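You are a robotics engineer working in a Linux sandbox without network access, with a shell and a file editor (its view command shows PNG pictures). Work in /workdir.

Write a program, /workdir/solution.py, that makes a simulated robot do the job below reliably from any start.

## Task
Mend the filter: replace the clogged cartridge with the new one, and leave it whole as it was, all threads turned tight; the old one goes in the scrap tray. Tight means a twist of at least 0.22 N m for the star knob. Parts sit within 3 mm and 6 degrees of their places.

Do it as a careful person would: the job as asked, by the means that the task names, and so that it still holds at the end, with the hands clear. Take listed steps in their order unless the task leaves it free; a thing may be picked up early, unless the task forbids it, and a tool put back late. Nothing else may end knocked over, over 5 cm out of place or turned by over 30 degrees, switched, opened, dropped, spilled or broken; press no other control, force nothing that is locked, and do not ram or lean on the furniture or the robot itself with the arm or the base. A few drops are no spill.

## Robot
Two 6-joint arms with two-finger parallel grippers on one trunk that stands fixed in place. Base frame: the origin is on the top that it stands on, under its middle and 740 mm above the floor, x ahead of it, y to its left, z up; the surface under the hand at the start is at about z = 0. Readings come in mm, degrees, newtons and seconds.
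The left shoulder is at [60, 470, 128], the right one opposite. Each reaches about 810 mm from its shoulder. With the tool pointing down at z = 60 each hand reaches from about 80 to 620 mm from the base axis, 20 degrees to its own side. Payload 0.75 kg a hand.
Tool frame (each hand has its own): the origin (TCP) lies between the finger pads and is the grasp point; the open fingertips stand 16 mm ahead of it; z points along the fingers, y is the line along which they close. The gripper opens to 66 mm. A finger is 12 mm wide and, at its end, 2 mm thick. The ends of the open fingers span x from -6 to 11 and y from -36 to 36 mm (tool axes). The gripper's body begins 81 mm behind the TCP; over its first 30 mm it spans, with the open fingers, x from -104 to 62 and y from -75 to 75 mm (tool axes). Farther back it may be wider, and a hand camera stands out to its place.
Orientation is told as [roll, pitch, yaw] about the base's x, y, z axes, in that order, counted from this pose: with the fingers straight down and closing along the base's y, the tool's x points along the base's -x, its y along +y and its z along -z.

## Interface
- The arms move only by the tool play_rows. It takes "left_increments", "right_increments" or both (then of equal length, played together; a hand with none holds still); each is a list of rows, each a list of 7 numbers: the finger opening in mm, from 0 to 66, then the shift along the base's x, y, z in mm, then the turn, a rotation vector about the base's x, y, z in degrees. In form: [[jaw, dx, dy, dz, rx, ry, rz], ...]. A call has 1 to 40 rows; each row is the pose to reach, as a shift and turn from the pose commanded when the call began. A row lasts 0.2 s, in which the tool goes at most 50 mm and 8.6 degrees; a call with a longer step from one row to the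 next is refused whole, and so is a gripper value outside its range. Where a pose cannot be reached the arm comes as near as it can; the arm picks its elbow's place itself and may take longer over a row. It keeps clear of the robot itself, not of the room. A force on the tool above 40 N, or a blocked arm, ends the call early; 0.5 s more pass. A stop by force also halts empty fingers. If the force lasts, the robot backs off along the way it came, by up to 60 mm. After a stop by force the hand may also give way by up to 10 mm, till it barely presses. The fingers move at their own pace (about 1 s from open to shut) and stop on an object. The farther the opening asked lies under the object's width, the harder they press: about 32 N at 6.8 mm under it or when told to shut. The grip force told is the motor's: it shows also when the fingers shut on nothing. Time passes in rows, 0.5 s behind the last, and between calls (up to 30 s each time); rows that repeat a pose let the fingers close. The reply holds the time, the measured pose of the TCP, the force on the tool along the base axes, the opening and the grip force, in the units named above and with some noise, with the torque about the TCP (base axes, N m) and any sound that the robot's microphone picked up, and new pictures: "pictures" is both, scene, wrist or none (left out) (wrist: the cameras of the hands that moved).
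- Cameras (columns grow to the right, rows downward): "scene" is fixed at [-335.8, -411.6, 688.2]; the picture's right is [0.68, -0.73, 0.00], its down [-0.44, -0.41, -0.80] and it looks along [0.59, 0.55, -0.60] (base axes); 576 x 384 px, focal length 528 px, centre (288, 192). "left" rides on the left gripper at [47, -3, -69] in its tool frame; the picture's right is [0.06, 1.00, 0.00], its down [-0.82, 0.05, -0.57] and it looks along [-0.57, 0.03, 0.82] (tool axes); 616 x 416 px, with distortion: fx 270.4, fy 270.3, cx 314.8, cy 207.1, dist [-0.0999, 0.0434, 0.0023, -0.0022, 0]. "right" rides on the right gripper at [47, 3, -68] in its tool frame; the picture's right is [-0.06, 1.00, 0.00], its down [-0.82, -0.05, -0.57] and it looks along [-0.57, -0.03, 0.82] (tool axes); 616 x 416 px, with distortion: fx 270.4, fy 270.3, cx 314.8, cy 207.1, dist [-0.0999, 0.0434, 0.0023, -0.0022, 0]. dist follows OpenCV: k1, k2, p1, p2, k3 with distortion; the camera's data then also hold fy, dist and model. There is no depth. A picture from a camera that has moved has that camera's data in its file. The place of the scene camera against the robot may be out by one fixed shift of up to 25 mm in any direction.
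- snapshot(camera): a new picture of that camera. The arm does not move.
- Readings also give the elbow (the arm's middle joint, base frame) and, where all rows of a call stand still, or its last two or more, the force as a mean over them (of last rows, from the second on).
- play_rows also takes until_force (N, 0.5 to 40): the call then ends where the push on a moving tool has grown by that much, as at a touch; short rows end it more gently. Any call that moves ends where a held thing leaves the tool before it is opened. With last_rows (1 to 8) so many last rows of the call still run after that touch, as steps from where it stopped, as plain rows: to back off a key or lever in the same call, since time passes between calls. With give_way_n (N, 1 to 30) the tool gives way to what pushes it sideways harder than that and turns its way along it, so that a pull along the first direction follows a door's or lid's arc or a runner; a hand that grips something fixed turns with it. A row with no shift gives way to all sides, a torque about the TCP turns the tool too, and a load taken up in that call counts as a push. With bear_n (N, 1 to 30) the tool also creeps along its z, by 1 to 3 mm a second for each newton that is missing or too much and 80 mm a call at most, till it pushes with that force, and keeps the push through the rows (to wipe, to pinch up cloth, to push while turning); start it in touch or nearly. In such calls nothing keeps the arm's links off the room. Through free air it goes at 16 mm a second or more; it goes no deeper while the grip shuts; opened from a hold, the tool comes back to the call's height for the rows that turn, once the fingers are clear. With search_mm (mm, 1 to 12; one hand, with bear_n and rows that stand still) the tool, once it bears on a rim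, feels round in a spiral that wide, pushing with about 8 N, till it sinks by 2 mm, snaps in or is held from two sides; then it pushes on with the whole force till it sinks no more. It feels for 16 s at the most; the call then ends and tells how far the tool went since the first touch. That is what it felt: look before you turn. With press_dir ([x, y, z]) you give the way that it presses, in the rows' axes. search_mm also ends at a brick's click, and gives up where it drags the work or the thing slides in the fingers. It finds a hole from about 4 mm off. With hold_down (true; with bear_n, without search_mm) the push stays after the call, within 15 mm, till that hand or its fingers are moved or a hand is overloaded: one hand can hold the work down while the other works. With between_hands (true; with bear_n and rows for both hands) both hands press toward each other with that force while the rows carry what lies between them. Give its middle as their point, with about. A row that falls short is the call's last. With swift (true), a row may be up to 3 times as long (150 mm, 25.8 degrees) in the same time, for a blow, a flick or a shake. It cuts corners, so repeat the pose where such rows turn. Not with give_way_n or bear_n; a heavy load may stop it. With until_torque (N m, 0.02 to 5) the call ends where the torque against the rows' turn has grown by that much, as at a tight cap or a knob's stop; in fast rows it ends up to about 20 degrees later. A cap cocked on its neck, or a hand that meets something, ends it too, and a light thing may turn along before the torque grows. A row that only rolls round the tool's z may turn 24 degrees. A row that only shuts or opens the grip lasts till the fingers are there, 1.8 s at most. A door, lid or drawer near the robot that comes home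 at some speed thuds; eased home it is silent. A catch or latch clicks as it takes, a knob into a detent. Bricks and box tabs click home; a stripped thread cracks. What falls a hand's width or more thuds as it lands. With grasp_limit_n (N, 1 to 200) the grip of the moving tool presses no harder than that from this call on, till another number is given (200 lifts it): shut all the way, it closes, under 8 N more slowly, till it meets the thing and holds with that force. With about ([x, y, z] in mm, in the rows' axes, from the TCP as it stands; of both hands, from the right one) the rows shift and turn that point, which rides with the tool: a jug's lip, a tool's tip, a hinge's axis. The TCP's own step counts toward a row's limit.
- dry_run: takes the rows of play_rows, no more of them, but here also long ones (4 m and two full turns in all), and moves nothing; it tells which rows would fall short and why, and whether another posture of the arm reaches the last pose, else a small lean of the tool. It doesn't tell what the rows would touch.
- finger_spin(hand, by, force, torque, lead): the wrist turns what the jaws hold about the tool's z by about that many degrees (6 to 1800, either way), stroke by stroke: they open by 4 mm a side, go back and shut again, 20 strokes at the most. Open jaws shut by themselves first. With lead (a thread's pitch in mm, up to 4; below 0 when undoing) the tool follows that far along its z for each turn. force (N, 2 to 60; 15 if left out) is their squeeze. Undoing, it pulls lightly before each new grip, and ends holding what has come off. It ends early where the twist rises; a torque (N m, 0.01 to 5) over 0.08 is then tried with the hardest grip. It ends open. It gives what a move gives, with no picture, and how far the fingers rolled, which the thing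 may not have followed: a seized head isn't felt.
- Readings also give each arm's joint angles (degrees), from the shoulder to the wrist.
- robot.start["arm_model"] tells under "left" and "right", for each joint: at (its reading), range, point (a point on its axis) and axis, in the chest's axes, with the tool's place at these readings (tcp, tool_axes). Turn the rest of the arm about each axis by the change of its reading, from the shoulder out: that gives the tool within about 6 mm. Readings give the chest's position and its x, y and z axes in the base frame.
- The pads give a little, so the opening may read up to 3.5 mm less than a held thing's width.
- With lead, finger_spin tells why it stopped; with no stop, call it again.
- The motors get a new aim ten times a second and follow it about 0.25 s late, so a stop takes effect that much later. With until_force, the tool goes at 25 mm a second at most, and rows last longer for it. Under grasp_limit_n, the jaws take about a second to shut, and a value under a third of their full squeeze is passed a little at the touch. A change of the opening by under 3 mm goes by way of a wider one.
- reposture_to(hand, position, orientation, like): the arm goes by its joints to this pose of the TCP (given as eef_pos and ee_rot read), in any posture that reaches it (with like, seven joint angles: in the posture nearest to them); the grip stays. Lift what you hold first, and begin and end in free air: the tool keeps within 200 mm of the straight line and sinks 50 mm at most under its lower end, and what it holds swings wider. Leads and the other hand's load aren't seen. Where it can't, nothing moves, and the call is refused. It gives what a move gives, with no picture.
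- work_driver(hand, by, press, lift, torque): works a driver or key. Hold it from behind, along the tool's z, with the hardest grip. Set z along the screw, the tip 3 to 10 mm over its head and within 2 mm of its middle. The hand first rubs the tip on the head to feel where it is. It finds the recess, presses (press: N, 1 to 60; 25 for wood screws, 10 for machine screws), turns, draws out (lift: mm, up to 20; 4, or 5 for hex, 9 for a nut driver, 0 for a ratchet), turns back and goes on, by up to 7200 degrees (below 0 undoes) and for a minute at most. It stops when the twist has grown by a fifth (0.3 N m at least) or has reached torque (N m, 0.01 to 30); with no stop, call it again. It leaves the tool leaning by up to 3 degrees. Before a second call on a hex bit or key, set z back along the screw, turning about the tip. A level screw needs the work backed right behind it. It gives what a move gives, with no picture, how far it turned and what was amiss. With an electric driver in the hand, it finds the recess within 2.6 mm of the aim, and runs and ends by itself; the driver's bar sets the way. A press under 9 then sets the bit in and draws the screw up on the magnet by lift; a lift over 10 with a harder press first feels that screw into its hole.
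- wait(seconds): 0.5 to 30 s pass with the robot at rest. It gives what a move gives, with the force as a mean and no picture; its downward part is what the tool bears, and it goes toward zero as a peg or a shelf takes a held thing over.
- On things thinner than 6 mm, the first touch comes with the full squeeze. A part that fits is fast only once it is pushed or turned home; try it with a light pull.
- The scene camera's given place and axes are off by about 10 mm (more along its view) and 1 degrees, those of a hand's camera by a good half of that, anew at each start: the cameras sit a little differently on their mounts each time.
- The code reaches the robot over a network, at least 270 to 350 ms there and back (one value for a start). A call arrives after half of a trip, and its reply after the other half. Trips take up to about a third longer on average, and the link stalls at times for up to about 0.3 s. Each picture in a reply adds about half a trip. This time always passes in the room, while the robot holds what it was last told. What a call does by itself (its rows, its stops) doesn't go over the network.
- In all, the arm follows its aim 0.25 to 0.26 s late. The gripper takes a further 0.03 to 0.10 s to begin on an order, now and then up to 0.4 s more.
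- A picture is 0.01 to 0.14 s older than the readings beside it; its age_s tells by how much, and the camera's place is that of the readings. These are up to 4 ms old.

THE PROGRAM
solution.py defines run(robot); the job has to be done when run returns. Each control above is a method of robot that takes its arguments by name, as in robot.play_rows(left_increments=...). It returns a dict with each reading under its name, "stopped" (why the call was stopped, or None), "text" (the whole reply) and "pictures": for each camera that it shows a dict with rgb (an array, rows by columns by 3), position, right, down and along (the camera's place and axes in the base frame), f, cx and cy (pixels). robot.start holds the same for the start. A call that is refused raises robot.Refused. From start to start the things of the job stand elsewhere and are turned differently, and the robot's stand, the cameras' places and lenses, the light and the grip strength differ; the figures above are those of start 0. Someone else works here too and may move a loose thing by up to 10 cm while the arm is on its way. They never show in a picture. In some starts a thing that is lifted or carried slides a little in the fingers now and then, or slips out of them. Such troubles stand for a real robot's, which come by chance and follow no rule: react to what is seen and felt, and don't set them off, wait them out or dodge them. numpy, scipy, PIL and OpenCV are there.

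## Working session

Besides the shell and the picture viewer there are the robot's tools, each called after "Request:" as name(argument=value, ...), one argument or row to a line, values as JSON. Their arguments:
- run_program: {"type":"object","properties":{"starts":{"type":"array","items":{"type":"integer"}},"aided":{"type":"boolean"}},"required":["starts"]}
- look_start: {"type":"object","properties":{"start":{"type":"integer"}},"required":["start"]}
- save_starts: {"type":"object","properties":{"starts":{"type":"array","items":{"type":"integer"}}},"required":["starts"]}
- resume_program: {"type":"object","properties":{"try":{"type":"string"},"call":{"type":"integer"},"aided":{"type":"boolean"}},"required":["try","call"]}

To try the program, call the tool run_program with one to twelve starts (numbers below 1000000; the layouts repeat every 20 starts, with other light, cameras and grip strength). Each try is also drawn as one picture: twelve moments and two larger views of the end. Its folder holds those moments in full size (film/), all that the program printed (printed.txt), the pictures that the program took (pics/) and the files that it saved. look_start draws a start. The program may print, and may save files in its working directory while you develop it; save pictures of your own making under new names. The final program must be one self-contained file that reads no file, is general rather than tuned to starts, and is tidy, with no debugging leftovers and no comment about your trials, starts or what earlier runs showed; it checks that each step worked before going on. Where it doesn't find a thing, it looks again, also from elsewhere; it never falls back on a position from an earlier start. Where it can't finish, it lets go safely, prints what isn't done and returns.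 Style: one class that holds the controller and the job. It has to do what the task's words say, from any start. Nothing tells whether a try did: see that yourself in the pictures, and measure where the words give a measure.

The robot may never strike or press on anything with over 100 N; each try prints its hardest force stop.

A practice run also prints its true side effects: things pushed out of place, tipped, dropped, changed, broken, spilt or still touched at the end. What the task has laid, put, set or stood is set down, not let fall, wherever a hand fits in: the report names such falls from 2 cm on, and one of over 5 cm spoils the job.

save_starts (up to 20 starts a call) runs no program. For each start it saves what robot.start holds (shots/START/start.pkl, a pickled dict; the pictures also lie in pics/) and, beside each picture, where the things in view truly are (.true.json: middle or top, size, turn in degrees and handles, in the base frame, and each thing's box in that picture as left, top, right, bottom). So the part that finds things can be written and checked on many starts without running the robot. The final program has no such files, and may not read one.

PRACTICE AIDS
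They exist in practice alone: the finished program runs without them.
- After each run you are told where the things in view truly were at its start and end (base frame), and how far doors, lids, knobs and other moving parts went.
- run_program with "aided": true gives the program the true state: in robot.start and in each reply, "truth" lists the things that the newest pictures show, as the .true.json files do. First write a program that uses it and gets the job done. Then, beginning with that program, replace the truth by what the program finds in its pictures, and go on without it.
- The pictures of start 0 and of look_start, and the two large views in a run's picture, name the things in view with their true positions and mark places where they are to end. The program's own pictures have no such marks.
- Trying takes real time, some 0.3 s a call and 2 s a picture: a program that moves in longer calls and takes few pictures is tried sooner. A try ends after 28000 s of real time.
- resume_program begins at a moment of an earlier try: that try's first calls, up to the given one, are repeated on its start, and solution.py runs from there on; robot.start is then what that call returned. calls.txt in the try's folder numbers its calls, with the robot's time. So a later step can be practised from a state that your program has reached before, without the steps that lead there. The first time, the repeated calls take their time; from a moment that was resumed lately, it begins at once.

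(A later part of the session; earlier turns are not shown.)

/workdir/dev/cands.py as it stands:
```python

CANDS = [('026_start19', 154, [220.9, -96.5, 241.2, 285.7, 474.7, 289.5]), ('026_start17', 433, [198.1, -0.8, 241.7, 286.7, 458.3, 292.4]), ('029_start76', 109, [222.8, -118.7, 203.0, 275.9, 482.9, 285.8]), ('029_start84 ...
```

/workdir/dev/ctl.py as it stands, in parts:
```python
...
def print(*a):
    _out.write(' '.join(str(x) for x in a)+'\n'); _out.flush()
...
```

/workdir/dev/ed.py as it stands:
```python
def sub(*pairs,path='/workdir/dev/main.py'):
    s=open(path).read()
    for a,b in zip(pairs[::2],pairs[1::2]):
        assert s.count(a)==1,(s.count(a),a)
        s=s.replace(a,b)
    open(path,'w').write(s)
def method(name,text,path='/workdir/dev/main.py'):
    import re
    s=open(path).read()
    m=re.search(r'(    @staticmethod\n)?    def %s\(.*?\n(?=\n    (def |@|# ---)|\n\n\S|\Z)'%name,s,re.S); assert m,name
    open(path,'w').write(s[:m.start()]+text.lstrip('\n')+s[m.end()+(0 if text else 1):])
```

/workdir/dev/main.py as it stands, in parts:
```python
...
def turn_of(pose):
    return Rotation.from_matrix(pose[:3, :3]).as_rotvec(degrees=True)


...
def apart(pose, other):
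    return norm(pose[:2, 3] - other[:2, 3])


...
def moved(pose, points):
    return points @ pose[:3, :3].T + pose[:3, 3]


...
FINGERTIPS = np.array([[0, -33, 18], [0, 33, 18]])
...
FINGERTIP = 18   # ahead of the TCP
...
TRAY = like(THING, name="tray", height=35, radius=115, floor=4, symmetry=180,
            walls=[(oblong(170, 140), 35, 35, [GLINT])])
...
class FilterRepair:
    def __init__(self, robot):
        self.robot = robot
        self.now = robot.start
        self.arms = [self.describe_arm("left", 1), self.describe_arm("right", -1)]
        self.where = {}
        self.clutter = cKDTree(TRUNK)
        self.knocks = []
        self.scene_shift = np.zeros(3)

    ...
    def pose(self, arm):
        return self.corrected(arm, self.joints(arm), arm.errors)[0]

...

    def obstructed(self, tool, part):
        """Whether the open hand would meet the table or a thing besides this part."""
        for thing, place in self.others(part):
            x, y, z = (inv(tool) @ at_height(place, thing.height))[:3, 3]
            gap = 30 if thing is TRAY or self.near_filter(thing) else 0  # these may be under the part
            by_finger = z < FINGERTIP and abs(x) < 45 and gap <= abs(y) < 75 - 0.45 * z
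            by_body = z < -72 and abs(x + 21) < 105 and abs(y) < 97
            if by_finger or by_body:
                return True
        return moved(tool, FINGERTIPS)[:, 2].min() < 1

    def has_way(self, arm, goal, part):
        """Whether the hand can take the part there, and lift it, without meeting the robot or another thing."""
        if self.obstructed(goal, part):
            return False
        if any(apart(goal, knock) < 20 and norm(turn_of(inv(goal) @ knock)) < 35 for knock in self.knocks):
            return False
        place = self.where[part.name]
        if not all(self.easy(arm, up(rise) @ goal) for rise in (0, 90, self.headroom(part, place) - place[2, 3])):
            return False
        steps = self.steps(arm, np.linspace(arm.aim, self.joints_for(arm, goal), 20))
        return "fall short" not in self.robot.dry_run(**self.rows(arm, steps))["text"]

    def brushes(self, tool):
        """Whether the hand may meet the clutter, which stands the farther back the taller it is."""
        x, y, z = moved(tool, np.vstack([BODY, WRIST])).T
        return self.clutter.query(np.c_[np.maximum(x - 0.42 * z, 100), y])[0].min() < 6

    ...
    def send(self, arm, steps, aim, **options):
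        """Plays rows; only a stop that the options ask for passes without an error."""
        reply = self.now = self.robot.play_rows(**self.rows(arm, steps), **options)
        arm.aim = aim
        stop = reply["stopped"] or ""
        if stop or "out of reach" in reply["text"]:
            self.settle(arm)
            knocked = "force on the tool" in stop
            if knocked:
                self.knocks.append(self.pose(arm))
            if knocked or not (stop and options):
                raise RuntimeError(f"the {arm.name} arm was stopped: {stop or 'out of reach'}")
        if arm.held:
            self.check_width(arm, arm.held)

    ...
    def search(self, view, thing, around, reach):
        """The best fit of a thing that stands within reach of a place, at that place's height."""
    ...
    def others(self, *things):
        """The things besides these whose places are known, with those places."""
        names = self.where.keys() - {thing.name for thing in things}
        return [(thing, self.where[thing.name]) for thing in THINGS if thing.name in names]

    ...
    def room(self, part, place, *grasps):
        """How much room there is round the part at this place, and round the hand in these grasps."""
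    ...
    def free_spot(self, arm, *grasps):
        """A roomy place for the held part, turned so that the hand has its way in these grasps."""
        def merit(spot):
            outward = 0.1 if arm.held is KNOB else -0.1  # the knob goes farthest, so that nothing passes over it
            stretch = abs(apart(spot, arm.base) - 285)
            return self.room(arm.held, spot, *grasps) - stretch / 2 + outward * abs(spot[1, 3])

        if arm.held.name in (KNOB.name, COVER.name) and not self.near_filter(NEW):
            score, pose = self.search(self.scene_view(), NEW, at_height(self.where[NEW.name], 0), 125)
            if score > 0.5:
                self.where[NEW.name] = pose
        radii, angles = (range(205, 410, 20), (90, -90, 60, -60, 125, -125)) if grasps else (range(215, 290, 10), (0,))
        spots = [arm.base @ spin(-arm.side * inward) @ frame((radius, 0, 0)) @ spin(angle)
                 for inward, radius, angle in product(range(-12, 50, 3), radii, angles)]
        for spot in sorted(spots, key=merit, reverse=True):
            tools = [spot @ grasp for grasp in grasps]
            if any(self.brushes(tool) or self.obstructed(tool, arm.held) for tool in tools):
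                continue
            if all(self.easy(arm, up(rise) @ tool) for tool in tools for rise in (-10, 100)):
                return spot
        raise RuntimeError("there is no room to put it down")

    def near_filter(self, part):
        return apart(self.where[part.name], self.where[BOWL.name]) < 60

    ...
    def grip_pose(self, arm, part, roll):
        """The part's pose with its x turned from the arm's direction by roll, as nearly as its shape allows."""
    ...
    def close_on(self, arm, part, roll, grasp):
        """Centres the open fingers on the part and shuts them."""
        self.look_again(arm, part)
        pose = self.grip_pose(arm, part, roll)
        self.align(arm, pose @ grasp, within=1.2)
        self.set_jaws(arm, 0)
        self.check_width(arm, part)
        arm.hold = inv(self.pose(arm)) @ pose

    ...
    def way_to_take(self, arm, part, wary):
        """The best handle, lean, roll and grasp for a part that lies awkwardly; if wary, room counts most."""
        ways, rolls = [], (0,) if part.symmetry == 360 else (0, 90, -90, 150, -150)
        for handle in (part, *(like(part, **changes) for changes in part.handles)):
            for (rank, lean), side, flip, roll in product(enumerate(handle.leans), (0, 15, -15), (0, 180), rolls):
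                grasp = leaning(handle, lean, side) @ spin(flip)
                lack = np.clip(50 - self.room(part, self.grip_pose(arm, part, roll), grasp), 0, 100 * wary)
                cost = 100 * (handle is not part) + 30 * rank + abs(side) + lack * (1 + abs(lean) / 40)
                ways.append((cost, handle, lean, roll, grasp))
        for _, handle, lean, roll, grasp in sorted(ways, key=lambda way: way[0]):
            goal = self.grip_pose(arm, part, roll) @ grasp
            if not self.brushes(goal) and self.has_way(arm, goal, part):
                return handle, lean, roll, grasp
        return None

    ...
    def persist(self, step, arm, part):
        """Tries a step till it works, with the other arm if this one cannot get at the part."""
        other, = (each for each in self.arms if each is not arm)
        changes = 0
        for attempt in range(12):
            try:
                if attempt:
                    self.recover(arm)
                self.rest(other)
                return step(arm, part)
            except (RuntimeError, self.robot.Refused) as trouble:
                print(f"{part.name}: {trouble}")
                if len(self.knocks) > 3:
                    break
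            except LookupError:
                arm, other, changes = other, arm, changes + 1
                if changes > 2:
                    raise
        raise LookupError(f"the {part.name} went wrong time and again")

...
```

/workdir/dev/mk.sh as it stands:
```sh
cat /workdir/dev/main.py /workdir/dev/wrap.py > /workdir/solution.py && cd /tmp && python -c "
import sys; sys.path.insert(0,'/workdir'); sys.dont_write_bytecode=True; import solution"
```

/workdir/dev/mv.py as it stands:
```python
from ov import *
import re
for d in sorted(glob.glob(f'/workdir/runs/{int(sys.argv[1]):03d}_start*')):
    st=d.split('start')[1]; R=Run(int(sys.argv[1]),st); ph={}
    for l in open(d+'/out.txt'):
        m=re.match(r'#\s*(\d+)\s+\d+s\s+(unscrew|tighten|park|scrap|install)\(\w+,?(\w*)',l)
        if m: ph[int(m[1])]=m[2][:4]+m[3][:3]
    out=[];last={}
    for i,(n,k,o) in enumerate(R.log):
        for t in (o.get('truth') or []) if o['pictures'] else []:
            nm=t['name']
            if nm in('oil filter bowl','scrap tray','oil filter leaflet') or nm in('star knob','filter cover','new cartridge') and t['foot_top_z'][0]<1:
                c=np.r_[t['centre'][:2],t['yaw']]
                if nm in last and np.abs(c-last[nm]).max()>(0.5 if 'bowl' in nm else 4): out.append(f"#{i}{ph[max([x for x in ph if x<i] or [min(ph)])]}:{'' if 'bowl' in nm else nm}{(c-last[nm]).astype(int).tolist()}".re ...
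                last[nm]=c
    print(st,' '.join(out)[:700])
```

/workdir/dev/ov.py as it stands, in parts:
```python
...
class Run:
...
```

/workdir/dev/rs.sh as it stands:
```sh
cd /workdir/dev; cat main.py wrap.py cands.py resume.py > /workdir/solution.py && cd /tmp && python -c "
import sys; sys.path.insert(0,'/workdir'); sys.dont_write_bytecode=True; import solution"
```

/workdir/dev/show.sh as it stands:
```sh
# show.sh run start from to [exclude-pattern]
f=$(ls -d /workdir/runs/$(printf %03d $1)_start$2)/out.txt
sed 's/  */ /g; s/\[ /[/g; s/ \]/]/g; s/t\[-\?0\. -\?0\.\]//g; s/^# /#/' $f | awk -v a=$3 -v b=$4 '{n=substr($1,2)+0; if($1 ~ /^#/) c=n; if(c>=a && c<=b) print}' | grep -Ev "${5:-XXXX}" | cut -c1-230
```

```bash
cd /workdir/dev; sh show.sh 40 11 0 60 'nudge|ease|take\(|go\(|align' | awk '/has_way.*False/{n++; if(n>8) next} {print}' | head -60
```

```text
#2 343s recover(right)
#4 345s set_jaws(right,66) -> [253.6 -195.1 241.9]t[0.7 -0.7]b-129 F[-1. -0.2 -1.4] Tz 0.04 w 66.0
#6 348s persist(fn,right,cover)
#6 348s park(right,cover)
#6 348s pick_up(right,cover)
#6 348s find(right,cover)
#8 350s search(cover,[253.6 -194.9 0.]t[0.6 -0.8]b-129,120) -> (0.18,[283.7 -254.5 0.6]t[0.4 -0.]b-6) TRUE [351. -162. 34.]
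#8 350s search(cover,[253.6 -194.9 0.]t[0.6 -0.8]b-129,120) -> (0.17,[278.9 -249.2 -1.4]t[0.1 0.1]b-77) TRUE [351. -162. 34.]
#8 350s search(cover,[253.6 -194.9 85.]t[0.6 -0.8]b-129,120) -> (0.19,[365.8 -214.7 84.7]b-35) TRUE [351. -162. 34.]
#8 350s search(cover,[253.6 -194.9 0.]t[0.6 -0.8]b-129,120) -> (0.21,[273. -257.3 -1.]t[-0.1 0.1]b-8) TRUE [351. -162. 34.]
#8 350s search(cover,[253.6 -194.9 0.]t[0.6 -0.8]b-129,120) -> (0.33,[350.6 -176.6 0.]t[-0.1 0.5]b97) TRUE [351. -162. 34.]
#10 359s search(cover,[350.6 -176.6 0.]t[-0.1 0.5]b97,120) -> (0.13,[447.4 -219.5 -0.6]t[-0.1 0.1]b0) TRUE [351. -162. 34.]
#10 359s search(cover,[350.6 -176.6 0.]t[-0.1 0.5]b97,120) -> (0.15,[283.4 -73.1 0.6]t[-0.2 0.1]b-4) TRUE [351. -162. 34.]
#10 359s search(cover,[350.6 -176.6 85.]t[-0.1 0.5]b97,120) -> (0.21,[458.2 -167.3 87.5]b-176) TRUE [351. -162. 34.]
#10 359s search(cover,[350.6 -176.6 0.]t[-0.1 0.5]b97,120) -> (0.15,[436.9 -245.3 1.4]b-0) TRUE [351. -162. 34.]
#10 359s search(cover,[350.6 -176.6 0.]t[-0.1 0.5]b97,120) -> (0.33,[350.9 -175.5 0.1]t[-0.1 0.5]b97) TRUE [351. -162. 34.]
#10 359s has_way(right,[305.2 -129.5 54.9]t[-15.7 36.7]b-96,cover) -> False
#10 359s has_way(right,[305.2 -129.5 54.9]t[-15.7 36.7]b84,cover) -> False
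#10 359s park(right,new cartridge)
#10 359s pick_up(right,new cartridge)
#10 359s find(right,new cartridge)
#12 369s search(new cartridge,[268.2 -257.2 0.]t[0. -0.1]b4,120) -> (0.77,[264.5 -258.3 0.7]t[-0.1 0.4]b1) TRUE [266. -264. 45.]
#13 369s has_way(right,[264.5 -258.3 81.7]b176,new cartridge) -> True
#13 369s approach(right,new cartridge,-50,[0. 0. 81.]b180)
#16 377s search(new cartridge,[264.5 -258.3 0.7]t[-0.1 0.4]b1,10) -> (0.71,[265.6 -257.8 1.2]t[-0.4 -0.2]b1) TRUE [266. -264. 45.]
#18 381s search(new cartridge,[265.6 -257.8 1.2]t[-0.4 -0.2]b1,10) -> (0.73,[265.7 -258.2 1.3]t[-0.1 -0.1]b-4) TRUE [266. -264. 45.]
#20 385s set_jaws(right,0) -> [266.3 -258.6 81.1]t[-0.3 0.1]b176 F[1.2 1.5 5.4] Tz 0.01 w 51.7
#22 393s check_hold(right) -> [265.1 -257.1 168.4]t[0.1 -0.7]b-5 TRUE [268. -264. 212.] sc 0.58 hold [1.4 0.8 79.8]t[0.4 0.5]b-179 F[-0.9 0.1 -3.9]
#22 393s free_spot(right) -> [343.4 -440.1 0.]b6
#26 407s set_down(right,[343.4 -440.1 0.]b6)
#28 409s check_hold(right) -> [344.3 -440.5 24.6]t[-0. 0.1]b6 TRUE [341. -447. 67.] sc 0.60 hold [1.5 0.6 79.8]t[0.5 0.3]b-180 F[0.4 -0.1 2.]
#28 409s lower(right,[344.3 -440.2 79.8]t[-0.5 0.2]b-174,24.62)
#35 421s set_jaws(right,66) -> [346.6 -440.3 82.2]t[-1. 0.1]b-174 F[1.1 0.6 0.] Tz 0.00 w 65.6
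#36 424s find(right,cover)
#39 430s search(cover,[350.9 -175.5 0.]t[-0.1 0.5]b97,120) -> (0.10,[408.1 -61.2 2.]b-0) TRUE [351. -162. 34.]
#39 430s search(cover,[350.9 -175.5 0.]t[-0.1 0.5]b97,120) -> (0.16,[453. -262.7 1.8]t[-0. -0.1]b47) TRUE [351. -162. 34.]
#39 430s search(cover,[350.9 -175.5 85.]t[-0.1 0.5]b97,120) -> (0.21,[452.1 -108.7 83.4]t[-0.1 -0.]b-178) TRUE [351. -162. 34.]
#39 430s search(cover,[350.9 -175.5 0.]t[-0.1 0.5]b97,120) -> (0.14,[435.8 -239.7 1.3]t[-0.1 -0.1]b0) TRUE [351. -162. 34.]
#39 430s search(cover,[350.9 -175.5 0.]t[-0.1 0.5]b97,120) -> (0.32,[350.9 -175.3 0.1]t[-0. 0.4]b97) TRUE [351. -162. 34.]
#39 430s has_way(right,[305.1 -129.4 54.8]t[-15.8 36.6]b-96,cover) -> False
#39 430s has_way(right,[305.1 -129.4 54.8]t[-15.8 36.6]b84,cover) -> False
#39 430s pick_up RAISED LookupError the right hand cannot get at the cover
#39 430s park RAISED LookupError the right hand cannot get at the cover
#39 430s recover(left)
#41 440s set_jaws(left,66) -> [278.7 469.2 287.8]t[0.6 0.1]b180 F[1.1 0.3 -1.5] Tz 0.02 w 66.0
#45 449s park(left,cover)
#45 449s pick_up(left,cover)
#45 449s find(left,cover)
#47 456s search(cover,[350.9 -175.3 0.]t[-0. 0.4]b97,120) -> (0.39,[335.4 -167.6 1.1]t[-0.2 -0.]b-2) TRUE [351. -162. 34.]
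#47 456s search(cover,[350.9 -175.3 0.]t[-0. 0.4]b97,120) -> (0.38,[325.6 -166.1 -1.8]b12) TRUE [351. -162. 34.]
#47 456s search(cover,[350.9 -175.3 85.]t[-0. 0.4]b97,120) -> (0.25,[292.2 -60.6 84.1]t[0. -0.1]b-36) TRUE [351. -162. 34.]
#47 456s search(cover,[350.9 -175.3 0.]t[-0. 0.4]b97,120) -> (0.31,[325.1 -147.9 0.6]t[-0.1 0.]b-0) TRUE [351. -162. 34.]
#47 456s search(cover,[350.9 -175.3 0.]t[-0. 0.4]b97,120) -> (0.48,[337.3 -192.8 -1.8]t[-0. 0.1]b100) TRUE [351. -162. 34.]
#49 465s search(cover,[335.4 -167.6 0.]t[-0.2 -0.]b-2,120) -> (0.36,[336.2 -168.2 0.4]b0) TRUE [351. -162. 34.]
#49 465s search(cover,[335.4 -167.6 0.]t[-0.2 -0.]b-2,120) -> (0.38,[328.5 -162.8 -3.7]t[-0.1 0.1]b-35) TRUE [351. -162. 34.]
#49 465s search(cover,[335.4 -167.6 85.]t[-0.2 -0.]b-2,120) -> (0.25,[289.5 -63.7 82.9]b-33) TRUE [351. -162. 34.]
#49 465s search(cover,[335.4 -167.6 0.]t[-0.2 -0.]b-2,120) -> (0.31,[326.3 -149.2 -1.]t[-0.1 -0.]b-0) TRUE [351. -162. 34.]
#49 465s search(cover,[335.4 -167.6 0.]t[-0.2 -0.]b-2,120) -> (0.44,[337.4 -193.2 -1.8]t[-0. 0.1]b100) TRUE [351. -162. 34.]
#49 465s has_way(left,[336.2 -168.2 64.4]b88,cover) -> False
#49 465s has_way(left,[336.2 -168.2 64.4]b63,cover) -> False
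```

```bash
cd /workdir/dev; python - <<'E'
from ov import *
import re
R=Run(42,10)
for n,(nm,kw,o) in enumerate(R.log):
    t=o.get('text','')
    if 'out of reach' in t or (nm=='dry_run' and n in (81,109)):
        print(n,nm,[l[:420] for l in t.split('\n') if 'reach' in l or 'short' in l], o.get('right_joint angles'), o.get('right_elbow'))
R=Run(37,76)
for n in (22,34,45):
    o=R.log[n][2]; print(n,o['right_eef_pos'],o['right_contact_force'],o['right_wrist_torque'],o['right_joint angles'],o['right_elbow'])
E
```

```text
56 play_rows ["right hand out of reach, approached as far as the arm can: row 3 (row 3: the arm would meet the robot's body; short by 4.0 mm and 0.0 degrees)"] [30.6, -14.0, 0.0, 156.3, -50.3, 58.6, -42.5] [46.9, -477.0, 434.0]
81 dry_run ['every row is in reach'] None None
84 play_rows ["right hand out of reach, approached as far as the arm can: row 8 (row 8: the arm would meet the robot's body; short by 4.0 mm and 0.0 degrees)"] [21.8, -16.5, 0.0, 155.3, 76.8, 38.3, 87.5] [34.1, -479.9, 433.0]
99 play_rows ["right hand out of reach, approached as far as the arm can: row 1 (row 1: the arm would meet the robot's body; short by 5.0 mm and 2.0 degrees)"] [22.2, -15.0, 0.0, 155.5, 77.6, 37.5, 86.0] [41.2, -477.9, 432.9]
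109 dry_run ['every row is in reach'] None None
111 play_rows ["right hand out of reach, approached as far as the arm can: row 3 (row 3: the arm would meet the robot's body; short by 2.0 mm and 3.0 degrees)"] [21.9, -15.2, 0.0, 155.6, 77.4, 38.2, 83.3] [39.8, -478.1, 433.2]
122 play_rows ["right hand out of reach, approached as far as the arm can: row 2 (row 2: the arm would meet the robot's body; short by 2.0 mm and 3.0 degrees)"] [21.2, -15.2, 0.0, 155.3, 76.2, 39.2, 83.3] [40.0, -478.1, 433.0]
22 [175.1, -171.6, 110.0] [-0.3, 0.6, 2.5] [-0.11, -0.01, 0.15] [95.1, -4.0, 0.0, 130.9, -52.7, 62.6, 128.7] [56.9, -432.0, 431.0]
34 [171.2, -166.3, 105.0] [1.0, 0.4, 1.8] [-0.07, 0.03, 0.11] [97.0, -3.6, 0.0, 133.5, -58.2, 60.3, -37.6] [55.1, -430.0, 430.9]
45 [166.5, -170.0, 96.7] [0.7, 0.6, -2.2] [0.05, 0.16, 0.02] [97.4, -2.8, 0.0, 133.7, -56.5, 60.2, -35.7] [54.0, -424.9, 430.9]
```

View /workdir/runs/037_start76/film.png

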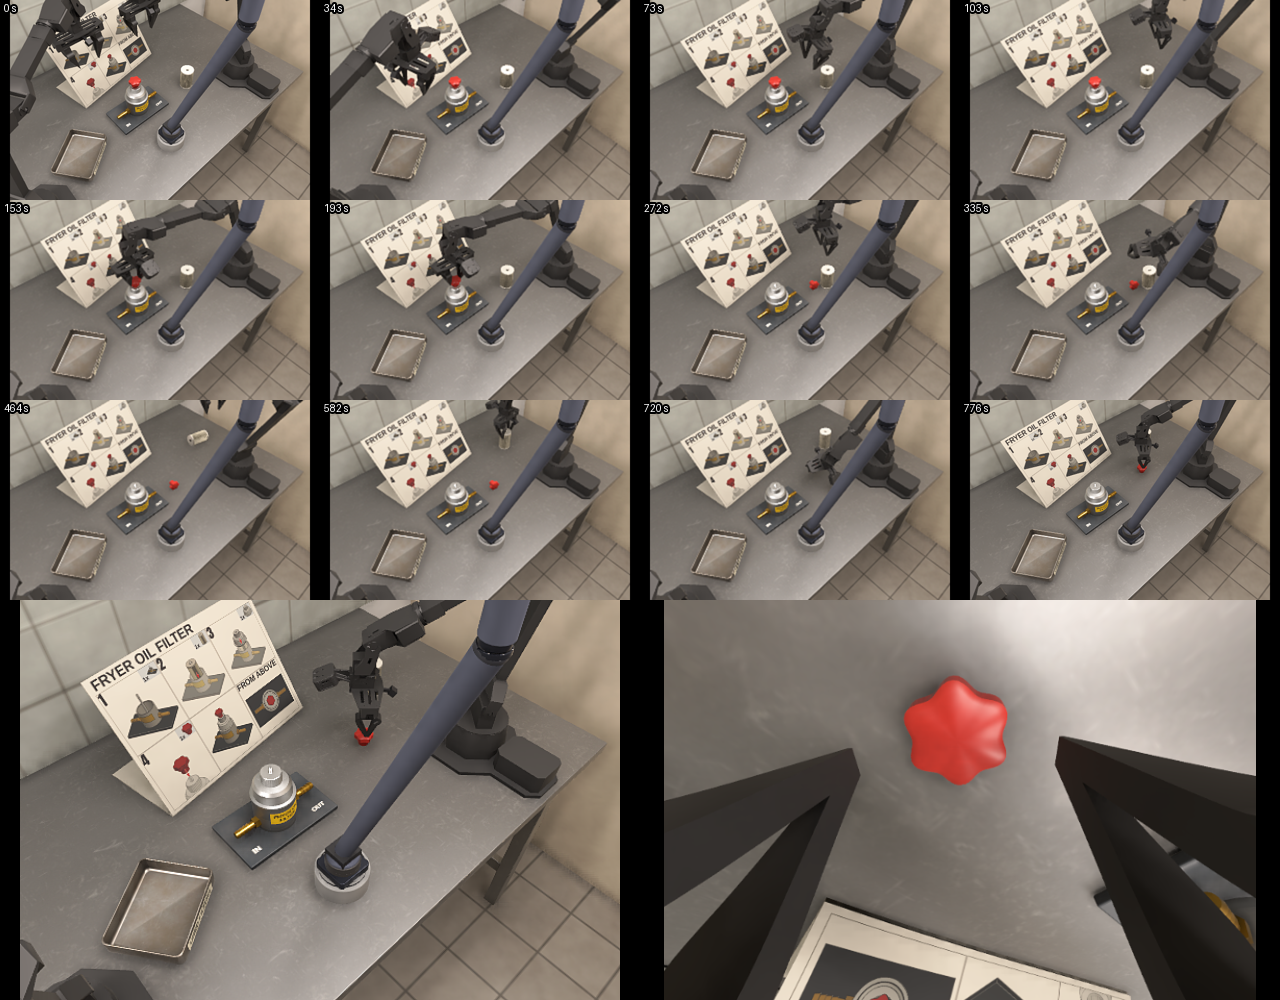

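```bash
cd /workdir/dev; python - <<'E'
from ed import *
method('obstructed','''
    def obstructed(self, tool, part):
        """Whether the open hand, on its way down, would meet the table or a thing besides this part."""
        for thing, place in self.others(part):
            x, y, z = moved(inv(tool), np.linspace((*place[:2, 3], 0), (*place[:2, 3], thing.height), 12)).T
            gap = 30 if thing is TRAY or self.near_filter(thing) else 0  # these may be under the part
            by_finger = (z < FINGERTIP) & (abs(x) < 45) & (gap <= abs(y)) & (abs(y) < 75 - 0.45 * z)
            by_body = (z < -72) & (abs(x + 21) < 105) & (abs(y) < 97)
            if np.any(by_finger | by_body):
                return True
        return moved(tool, FINGERTIPS)[:, 2].min() < 1
''')
sub('''        if any(apart(goal, knock) < 20 and norm(turn_of(inv(goal) @ knock)) < 35 for knock in self.knocks):''',
'''        if any(apart(goal, snag) < 30 and norm(turn_of(inv(goal) @ snag)) < 35 for snag in self.snags):''',
'''        self.knocks = []
''','''        self.snags = []
        self.knocks = 0
''',
'''            if knocked:
                self.knocks.append(self.pose(arm))
            if knocked or not (stop and options):
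''','''            self.knocks += knocked
            if knocked or not stop:
                self.snags.append(self.pose(arm))
            if knocked or not (stop and options):
''','len(self.knocks) > 3','self.knocks > 3','range(205, 410, 20)','range(245, 410, 20)',
'''                lack = np.clip(50 - self.room(part, self.grip_pose(arm, part, roll), grasp), 0, 100 * wary)
                cost = 100 * (handle is not part) + 30 * rank + abs(side) + lack * (1 + abs(lean) / 40)
                ways.append((cost, handle, lean, roll, grasp))
''','''                pose = self.grip_pose(arm, part, roll)
                lack = np.clip(50 - self.room(part, pose, grasp), 0, 100 * wary)
                cost = 100 * (handle is not part) + 30 * rank + abs(side) + lack * (1 + abs(lean) / 40)
                ways.append((cost + 500 * self.brushes(pose @ grasp), handle, lean, roll, grasp))
''','''            if not self.brushes(goal) and self.has_way(arm, goal, part):
''','''            if not self.brushes(goal, depth=25) and self.has_way(arm, goal, part):
''','''    def brushes(self, tool):
        """Whether the hand may meet the clutter, which stands the farther back the taller it is."""''',
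'''    def brushes(self, tool, depth=0):
        """Whether the hand may reach so deep into the clutter, which stands the farther back the taller it is."""''',
'np.maximum(x - 0.42 * z, 100)','np.maximum(x - 0.42 * z - depth, 100)')
E
awk 'length>120' main.py; sh rs.sh; grep -n "snags" main.py
```

```text
210:        self.snags = []
295:        if any(apart(goal, snag) < 30 and norm(turn_of(inv(goal) @ snag)) < 35 for snag in self.snags):
356:                self.snags.append(self.pose(arm))
```

Request:
resume_program(
  try="029_start76",
  call=109,
  aided=true,
)

```text
start 76: the program ran to its end; ended at 493 s after 106 calls; force stops 0; side effects: none; picture: runs/043_start76/film.png
truly, at the start (base frame, mm): new cartridge middle [157.0, -242.0, 45.0], turned -70.0 degrees; filter cover middle [190.0, 0.0, 110.0], turned -90.0 degrees; star knob middle [190.0, 0.0, 157.0], turned -90.0 degrees; filter scrap top [162.0, 277.0, 4.0], turned -53.0 degrees; oil filter leaflet middle [467.0, -40.0, 133.0], turned -80.0 degrees; oil filter bowl middle [190.0, 0.0, 78.0], turned -90.0 degrees; scrap tray middle [162.0, 277.0, 18.0], turned -53.0 degrees
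truly, at the end (base frame, mm): new cartridge middle [346.0, -427.0, 45.0], turned -129.0 degrees; filter cover middle [190.0, 0.0, 110.0], turned -90.0 degrees; star knob middle [227.0, -288.0, 15.0], turned 138.0 degrees; filter scrap top [162.0, 277.0, 4.0], turned -53.0 degrees; oil filter bowl middle [190.0, 0.0, 78.0], turned -90.0 degrees; oil filter leaflet middle [467.0, -40.0, 133.0], turned -80.0 degrees; scrap tray middle [162.0, 277.0, 18.0], turned -53.0 degrees
029_start76 109
STEP DONE
```

Request:
resume_program(
  try="026_start11",
  call=150,
  aided=true,
)

```text
start 11: the program ran to its end; ended at 563 s after 90 calls; force stops 0; side effects: none; picture: runs/044_start11/film.png
truly, at the start (base frame, mm): new cartridge middle [266.0, -264.0, 45.0], turned -136.0 degrees; filter cover middle [190.0, 0.0, 110.0], turned -90.0 degrees; star knob middle [190.0, 0.0, 157.0], turned -90.0 degrees; filter scrap top [275.0, 281.0, 4.0], turned -120.0 degrees; oil filter leaflet middle [472.0, -90.0, 133.0], turned -83.0 degrees; oil filter bowl middle [190.0, 0.0, 78.0], turned -90.0 degrees; scrap tray middle [275.0, 281.0, 18.0], turned -120.0 degrees
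truly, at the end (base frame, mm): new cartridge middle [342.0, -447.0, 45.0], turned -126.0 degrees; filter cover middle [228.0, -338.0, 33.0], turned -62.0 degrees; clogged cartridge middle [192.0, -2.0, 67.0], turned -91.0 degrees; filter scrap top [275.0, 281.0, 4.0], turned -120.0 degrees; scrap tray middle [275.0, 281.0, 18.0], turned -120.0 degrees; oil filter bowl middle [192.0, -2.0, 78.0], turned -91.0 degrees; oil filter leaflet middle [486.0, -88.0, 133.0], turned -80.0 degrees
026_start11 150
STEP DONE
```

Request:
resume_program(
  try="026_start10",
  call=113,
  aided=true,
)

```text
start 10: the program ran to its end; ended at 557 s after 114 calls; force stops 0; side effects: none; picture: runs/045_start10/film.png
truly, at the start (base frame, mm): new cartridge middle [40.0, -190.0, 45.0], turned -106.0 degrees; filter cover middle [240.0, -50.0, 110.0], turned -90.0 degrees; star knob middle [240.0, -50.0, 157.0], turned -90.0 degrees; filter scrap top [236.0, 202.0, 4.0], turned -125.0 degrees; oil filter bowl middle [240.0, -50.0, 78.0], turned -90.0 degrees; oil filter leaflet middle [523.0, -164.0, 133.0], turned -103.0 degrees; scrap tray middle [236.0, 202.0, 18.0], turned -125.0 degrees
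truly, at the end (base frame, mm): new cartridge middle [40.0, -190.0, 45.0], turned -106.0 degrees; filter cover middle [240.0, -50.0, 110.0], turned -90.0 degrees; star knob middle [334.0, -527.0, 15.0], turned -161.0 degrees; filter scrap top [236.0, 202.0, 4.0], turned -125.0 degrees; scrap tray middle [236.0, 202.0, 18.0], turned -125.0 degrees; oil filter leaflet middle [523.0, -164.0, 133.0], turned -103.0 degrees
026_start10 113
STEP DONE
```

```bash
cd /workdir/dev; cp main.py main_v10.py; sh mk.sh; tail -22 ../solution.py
```

```text
    return r


Dev.fit, Dev.best_fit = logged_fit, logged_best
LEAVES = "search check_hold locate_rod learn_errors go align roll set_jaws ease free_spot nudge has_way".split()
ENTER = "survey calibrate map_clutter find in_filter approach pick_up set_down let_go slip_over_rod unscrew tighten park scrap install recover persist set_right take lower".split()
for name_ in LEAVES + ENTER:
    if hasattr(FilterRepair, name_):
        traced(name_, name_ not in LEAVES)


def run(robot):
    tap = Tap(robot)
    try:
        Dev(tap).run()
    except Exception:
        traceback.print_exc(file=OUTF)
        print(traceback.format_exc()[-900:])
    finally:
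        OUTF.flush()
        print("clock", tap.clock, "calls", len(tap.log), "cpu", round(time.process_time()))
        pickle.dump(dict(log=tap.log, fits=Dev.fits, states=Dev.states), open("dev.pkl", "wb"))
```

Request:
run_program(
  starts=[90,91,92,93,95,96,97,98,99,104,105,114],
  aided=true,
)

```text
start 90: the program ran to its end; ended at 842 s after 415 calls; force stops 0; side effects: none; picture: runs/046_start90/film.png
truly, at the start (base frame, mm): new cartridge middle [40.0, -190.0, 45.0], turned -106.0 degrees; filter cover middle [240.0, -50.0, 110.0], turned -90.0 degrees; star knob middle [240.0, -50.0, 157.0], turned -90.0 degrees; filter scrap top [236.0, 202.0, 4.0], turned -125.0 degrees; oil filter bowl middle [240.0, -50.0, 78.0], turned -90.0 degrees; oil filter leaflet middle [523.0, -164.0, 133.0], turned -103.0 degrees; scrap tray middle [236.0, 202.0, 18.0], turned -125.0 degrees
truly, at the end (base frame, mm): filter cover middle [239.0, -50.0, 110.0], turned -90.0 degrees; star knob middle [240.0, -51.0, 157.0], turned 10.0 degrees; clogged cartridge middle [237.0, 200.0, 49.0], turned -75.0 degrees; filter scrap top [236.0, 202.0, 4.0], turned -125.0 degrees; scrap tray middle [236.0, 202.0, 18.0], turned -125.0 degrees; oil filter leaflet middle [523.0, -164.0, 133.0], turned -103.0 degrees
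Done: take off the knob
Done: take off the cover
Done: put the clogged cartridge in the tray
Done: fit the new cartridge
Done: refit the cover
Done: tighten the knob
clock 841.7 calls 416 cpu 90

start 91: the program ran to its end; ended at 939 s after 454 calls; force stops 0; side effects: none; picture: runs/046_start91/film.png
truly, at the start (base frame, mm): new cartridge middle [266.0, -264.0, 45.0], turned -136.0 degrees; filter cover middle [190.0, 0.0, 110.0], turned -90.0 degrees; star knob middle [190.0, 0.0, 157.0], turned -90.0 degrees; filter scrap top [275.0, 281.0, 4.0], turned -120.0 degrees; oil filter leaflet middle [472.0, -90.0, 133.0], turned -83.0 degrees; oil filter bowl middle [190.0, 0.0, 78.0], turned -90.0 degrees; scrap tray middle [275.0, 281.0, 18.0], turned -120.0 degrees
truly, at the end (base frame, mm): new cartridge middle [189.0, 0.0, 67.0], turned -106.0 degrees; filter cover middle [190.0, -1.0, 110.0], turned -93.0 degrees; star knob middle [190.0, 0.0, 157.0], turned -102.0 degrees; clogged cartridge middle [274.0, 280.0, 49.0], turned -57.0 degrees; filter scrap top [275.0, 281.0, 4.0], turned -120.0 degrees; scrap tray middle [275.0, 281.0, 18.0], turned -120.0 degrees
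Done: take off the knob
Done: take off the cover
Done: put the clogged cartridge in the tray
Done: fit the new cartridge
Done: refit the cover
Done: tighten the knob
clock 938.5 calls 455 cpu 93

start 92: the program ran to its end; ended at 844 s after 421 calls; force stops 0; side effects: none; picture: runs/046_start92/film.png
truly, at the start (base frame, mm): new cartridge middle [215.0, 212.0, 45.0], turned -91.0 degrees; filter cover middle [160.0, 50.0, 110.0], turned 90.0 degrees; star knob middle [160.0, 50.0, 157.0], turned 90.0 degrees; filter scrap top [129.0, -209.0, 4.0], turned 100.0 degrees; oil filter bowl middle [160.0, 50.0, 78.0], turned 90.0 degrees; scrap tray middle [129.0, -209.0, 18.0], turned 100.0 degrees
truly, at the end (base frame, mm): filter cover middle [159.0, 51.0, 110.0], turned 90.0 degrees; star knob middle [160.0, 50.0, 157.0], turned 170.0 degrees; clogged cartridge middle [129.0, -205.0, 49.0], turned 87.0 degrees; filter scrap top [129.0, -209.0, 4.0], turned 100.0 degrees; scrap tray middle [129.0, -209.0, 18.0], turned 100.0 degrees
Done: take off the knob
Done: take off the cover
Done: put the clogged cartridge in the tray
Done: fit the new cartridge
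Done: refit the cover
Done: tighten the knob
clock 843.9 calls 422 cpu 88

start 93: the program ran to its end; ended at 858 s after 417 calls; force stops 0; side effects: none; picture: runs/046_start93/film.png
truly, at the start (base frame, mm): new cartridge middle [253.0, -222.0, 45.0], turned -154.0 degrees; filter cover middle [140.0, -50.0, 110.0], turned -90.0 degrees; star knob middle [140.0, -50.0, 157.0], turned -90.0 degrees; filter scrap top [232.0, 199.0, 4.0], turned -115.0 degrees; oil filter leaflet middle [461.0, -61.0, 133.0], turned -93.0 degrees; oil filter bowl middle [140.0, -50.0, 78.0], turned -90.0 degrees; scrap tray middle [232.0, 199.0, 18.0], turned -115.0 degrees
truly, at the end (base frame, mm): new cartridge middle [141.0, -50.0, 67.0], turned -127.0 degrees; filter cover middle [141.0, -50.0, 110.0], turned -89.0 degrees; star knob middle [140.0, -50.0, 157.0], turned 10.0 degrees; clogged cartridge middle [234.0, 197.0, 49.0], turned -67.0 degrees; filter scrap top [232.0, 199.0, 4.0], turned -115.0 degrees; scrap tray middle [232.0, 199.0, 18.0], turned -115.0 degrees
Done: take off the knob
Done: take off the cover
Done: put the clogged cartridge in the tray
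Done: fit the new cartridge
Done: refit the cover
Done: tighten the knob
clock 857.6 calls 418 cpu 90

start 95: the program ran to its end; ended at 905 s after 448 calls; force stops 0; side effects: none; picture: runs/046_start95/film.png
truly, at the start (base frame, mm): new cartridge middle [178.0, -277.0, 45.0], turned 39.0 degrees; filter cover middle [190.0, 0.0, 110.0], turned -90.0 degrees; star knob middle [190.0, 0.0, 157.0], turned -90.0 degrees; filter scrap top [305.0, 249.0, 4.0], turned -91.0 degrees; oil filter leaflet middle [465.0, -84.0, 133.0], turned -83.0 degrees; scrap tray middle [305.0, 249.0, 18.0], turned -91.0 degrees; oil filter bowl middle [190.0, 0.0, 78.0], turned -90.0 degrees
truly, at the end (base frame, mm): filter cover middle [190.0, 0.0, 110.0], turned -83.0 degrees; star knob middle [190.0, 0.0, 157.0], turned -104.0 degrees; clogged cartridge middle [305.0, 250.0, 49.0], turned -57.0 degrees; filter scrap top [305.0, 249.0, 4.0], turned -91.0 degrees; scrap tray middle [305.0, 249.0, 18.0], turned -91.0 degrees
Done: take off the knob
Done: take off the cover
Done: put the clogged cartridge in the tray
Done: fit the new cartridge
cover: it is not where it was
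Done: refit the cover
Done: tighten the knob
clock 904.9 calls 449 cpu 95

start 96: the program ran to its end; ended at 856 s after 416 calls; force stops 0; side effects: none; picture: runs/046_start96/film.png
truly, at the start (base frame, mm): new cartridge middle [157.0, -242.0, 45.0], turned -70.0 degrees; filter cover middle [190.0, 0.0, 110.0], turned -90.0 degrees; star knob middle [190.0, 0.0, 157.0], turned -90.0 degrees; filter scrap top [162.0, 277.0, 4.0], turned -53.0 degrees; oil filter leaflet middle [467.0, -40.0, 133.0], turned -80.0 degrees; oil filter bowl middle [190.0, 0.0, 78.0], turned -90.0 degrees; scrap tray middle [162.0, 277.0, 18.0], turned -53.0 degrees
truly, at the end (base frame, mm): new cartridge middle [190.0, 0.0, 67.0], turned -63.0 degrees; filter cover middle [189.0, 0.0, 110.0], turned -90.0 degrees; star knob middle [190.0, 0.0, 157.0], turned 5.0 degrees; clogged cartridge middle [164.0, 273.0, 49.0], turned -76.0 degrees; filter scrap top [162.0, 277.0, 4.0], turned -53.0 degrees; scrap tray middle [162.0, 277.0, 18.0], turned -53.0 degrees
Done: take off the knob
Done: take off the cover
Done: put the clogged cartridge in the tray
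Done: fit the new cartridge
Done: refit the cover
Done: tighten the knob
clock 855.8 calls 417 cpu 87

start 97: the program ran to its end; ended at 833 s after 419 calls; force stops 0; side effects: none; picture: runs/046_start97/film.png
truly, at the start (base frame, mm): new cartridge middle [104.0, -237.0, 45.0], turned 164.0 degrees; filter cover middle [190.0, 0.0, 110.0], turned -90.0 degrees; star knob middle [190.0, 0.0, 157.0], turned -90.0 degrees; filter scrap top [261.0, 259.0, 4.0], turned -87.0 degrees; oil filter leaflet middle [473.0, -7.0, 133.0], turned -89.0 degrees; oil filter bowl middle [190.0, 0.0, 78.0], turned -90.0 degrees; scrap tray middle [261.0, 259.0, 18.0], turned -87.0 degrees
truly, at the end (base frame, mm): filter cover middle [191.0, 0.0, 110.0], turned -91.0 degrees; star knob middle [190.0, 0.0, 157.0], turned 3.0 degrees; clogged cartridge middle [263.0, 258.0, 49.0], turned -62.0 degrees; filter scrap top [261.0, 259.0, 4.0], turned -87.0 degrees; scrap tray middle [261.0, 259.0, 18.0], turned -87.0 degrees
Done: take off the knob
Done: take off the cover
Done: put the clogged cartridge in the tray
Done: fit the new cartridge
Done: refit the cover
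Done: tighten the knob
clock 833.0 calls 420 cpu 90

start 98: the program ran to its end; ended at 846 s after 415 calls; force stops 0; side effects: none; picture: runs/046_start98/film.png
truly, at the start (base frame, mm): new cartridge middle [159.0, -213.0, 45.0], turned 78.0 degrees; filter cover middle [190.0, 0.0, 110.0], turned -90.0 degrees; star knob middle [190.0, 0.0, 157.0], turned -90.0 degrees; filter scrap top [198.0, 252.0, 4.0], turned -102.0 degrees; oil filter leaflet middle [472.0, -32.0, 133.0], turned -107.0 degrees; oil filter bowl middle [190.0, 0.0, 78.0], turned -90.0 degrees; scrap tray middle [198.0, 252.0, 18.0], turned -102.0 degrees
truly, at the end (base frame, mm): filter cover middle [190.0, 0.0, 110.0], turned -91.0 degrees; star knob middle [190.0, 0.0, 157.0], turned -41.0 degrees; clogged cartridge middle [199.0, 250.0, 49.0], turned -72.0 degrees; filter scrap top [198.0, 252.0, 4.0], turned -102.0 degrees; scrap tray middle [198.0, 252.0, 18.0], turned -102.0 degrees
Done: take off the knob
Done: take off the cover
Done: put the clogged cartridge in the tray
Done: fit the new cartridge
Done: refit the cover
Done: tighten the knob
clock 846.0 calls 416 cpu 94

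start 99: the program ran to its end; ended at 862 s after 429 calls; force stops 0; side effects: none; picture: runs/046_start99/film.png
truly, at the start (base frame, mm): new cartridge middle [132.0, -247.0, 45.0], turned -131.0 degrees; filter cover middle [190.0, 0.0, 110.0], turned -90.0 degrees; star knob middle [190.0, 0.0, 157.0], turned -90.0 degrees; filter scrap top [240.0, 273.0, 4.0], turned -91.0 degrees; oil filter leaflet middle [440.0, -128.0, 133.0], turned -98.0 degrees; oil filter bowl middle [190.0, 0.0, 78.0], turned -90.0 degrees; scrap tray middle [240.0, 273.0, 18.0], turned -91.0 degrees
truly, at the end (base frame, mm): new cartridge middle [190.0, -1.0, 67.0], turned -128.0 degrees; filter cover middle [190.0, -2.0, 110.0], turned -113.0 degrees; star knob middle [189.0, -1.0, 157.0], turned 4.0 degrees; clogged cartridge middle [241.0, 271.0, 49.0], turned -64.0 degrees; filter scrap top [240.0, 272.0, 4.0], turned -91.0 degrees; scrap tray middle [240.0, 272.0, 18.0], turned -91.0 degrees; oil filter leaflet middle [440.0, -128.0, 133.0], turned -98.0 degrees
Done: take off the knob
Done: take off the cover
Done: put the clogged cartridge in the tray
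Done: fit the new cartridge
cover: it is not where it was
Done: refit the cover
Done: tighten the knob
clock 861.4 calls 430 cpu 104

start 104: the program ran to its end; ended at 869 s after 441 calls; force stops 0; side effects: none; picture: runs/046_start104/film.png
truly, at the start (base frame, mm): new cartridge middle [169.0, 330.0, 45.0], turned -138.0 degrees; filter cover middle [160.0, 50.0, 110.0], turned 90.0 degrees; star knob middle [160.0, 50.0, 157.0], turned 90.0 degrees; oil filter bowl middle [160.0, 50.0, 78.0], turned 90.0 degrees
truly, at the end (base frame, mm): filter cover middle [159.0, 50.0, 110.0], turned 90.0 degrees; star knob middle [160.0, 50.0, 157.0], turned 169.0 degrees; clogged cartridge middle [53.0, -189.0, 49.0], turned 102.0 degrees
Done: take off the knob
Done: take off the cover
Done: put the clogged cartridge in the tray
Done: fit the new cartridge
Done: refit the cover
Done: tighten the knob
clock 868.5 calls 442 cpu 89

start 105: the program ran to its end; ended at 896 s after 435 calls; force stops 0; side effects: none; picture: runs/046_start105/film.png
truly, at the start (base frame, mm): new cartridge middle [234.0, -226.0, 45.0], turned -57.0 degrees; filter cover middle [140.0, -50.0, 110.0], turned -90.0 degrees; star knob middle [140.0, -50.0, 157.0], turned -90.0 degrees; filter scrap top [156.0, 243.0, 4.0], turned -119.0 degrees; oil filter leaflet middle [401.0, -55.0, 133.0], turned -89.0 degrees; oil filter bowl middle [140.0, -50.0, 78.0], turned -90.0 degrees; scrap tray middle [156.0, 243.0, 18.0], turned -119.0 degrees
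truly, at the end (base frame, mm): new cartridge middle [141.0, -50.0, 67.0], turned -32.0 degrees; filter cover middle [140.0, -50.0, 110.0], turned -89.0 degrees; star knob middle [140.0, -50.0, 157.0], turned 21.0 degrees; clogged cartridge middle [157.0, 240.0, 49.0], turned -76.0 degrees; filter scrap top [156.0, 243.0, 4.0], turned -119.0 degrees; scrap tray middle [156.0, 243.0, 18.0], turned -119.0 degrees
Done: take off the knob
Done: take off the cover
Done: put the clogged cartridge in the tray
Done: fit the new cartridge
Done: refit the cover
Done: tighten the knob
clock 896.1 calls 436 cpu 96

start 114: the program ran to its end; ended at 861 s after 416 calls; force stops 0; side effects: none; picture: runs/046_start114/film.png
truly, at the start (base frame, mm): new cartridge middle [263.0, 308.0, 45.0], turned 31.0 degrees; filter cover middle [160.0, 100.0, 110.0], turned 90.0 degrees; star knob middle [160.0, 100.0, 157.0], turned 90.0 degrees; filter scrap top [66.0, -181.0, 4.0], turned 76.0 degrees; oil filter bowl middle [160.0, 100.0, 78.0], turned 90.0 degrees
truly, at the end (base frame, mm): filter cover middle [160.0, 101.0, 110.0], turned 90.0 degrees; star knob middle [160.0, 100.0, 157.0], turned 155.0 degrees; clogged cartridge middle [66.0, -185.0, 49.0], turned 99.0 degrees; filter scrap top [66.0, -181.0, 4.0], turned 76.0 degrees
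Done: take off the knob
Done: take off the cover
Done: put the clogged cartridge in the tray
Done: fit the new cartridge
Done: refit the cover
Done: tighten the knob
clock 860.9 calls 417 cpu 93
```

```bash
cd /workdir/dev; python mv.py 46 | head -14; python - <<'E'
from ov import *
for d in sorted(glob.glob('/workdir/runs/046_start*')):
    st=d.split('start')[-1]; R=Run(46,st)
    w=[o for nm,kw,o in R.log if nm=='wait'][-1]
    new=[t['centre'] for nm,kw,o in R.log for t in (o.get('truth') or []) if t['name']=='new cartridge'][-1]
    print(st,'twist',max(w['left_wrist_torque'][2],w['right_wrist_torque'][2]),'new',new,'heard',{str(o.get('heard')) for _,_,o in R.log if o.get('heard')})
E
python - <<'E'
import ast,re
src=open('/workdir/dev/main.py').read(); t=ast.parse(src)
names=[n.name for n in ast.walk(t) if isinstance(n,ast.FunctionDef)]+[x.id for n in t.body if isinstance(n,ast.Assign) for x in n.targets]+[a.asname or a.name for n in t.body if isinstance(n,(ast.Import,ast.ImportFrom)) for a in n.names]
print('unused:',[n for n in names if len(re.findall(r'\b%s\b'%n,src))<2])
print([l for l in src.split('\n') if re.search(r'truth|open\(|pickle|trial|debug|start \d',l)], max(map(len,src.split('\n'))))
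E
```

```text
104 
105 
114 
90 #300tigh:[0,-1,0]
91 
92 
93 
95 #235instcov:filter cover[-51,-35,2]
96 
97 
98 
99 #237instcov:filter cover[-72,66,-2] #318tigh:[0,-1,0] #332tigh:[0,1,0] #340tigh:[0,-1,0] #353tigh:[-1,0,0]
104 twist 0.63 new [159.0, 49.0, 67.0] heard set()
105 twist 0.66 new [141.0, -50.0, 67.0] heard set()
114 twist 0.58 new [160.0, 99.0, 67.0] heard set()
90 twist 0.64 new [240.0, -50.0, 67.0] heard set()
91 twist 0.64 new [189.0, 0.0, 67.0] heard set()
92 twist 0.54 new [159.0, 50.0, 67.0] heard set()
93 twist 0.53 new [141.0, -50.0, 67.0] heard set()
95 twist 0.73 new [190.0, 1.0, 67.0] heard set()
96 twist 0.56 new [190.0, 0.0, 67.0] heard set()
97 twist 0.6 new [191.0, 0.0, 67.0] heard set()
98 twist 0.65 new [190.0, 0.0, 67.0] heard set()
99 twist 0.58 new [190.0, -1.0, 67.0] heard set()Traceback (most recent call last):
  File "<stdin>", line 3, in <module>
AttributeError: 'Tuple' object has no attribute 'id'
```

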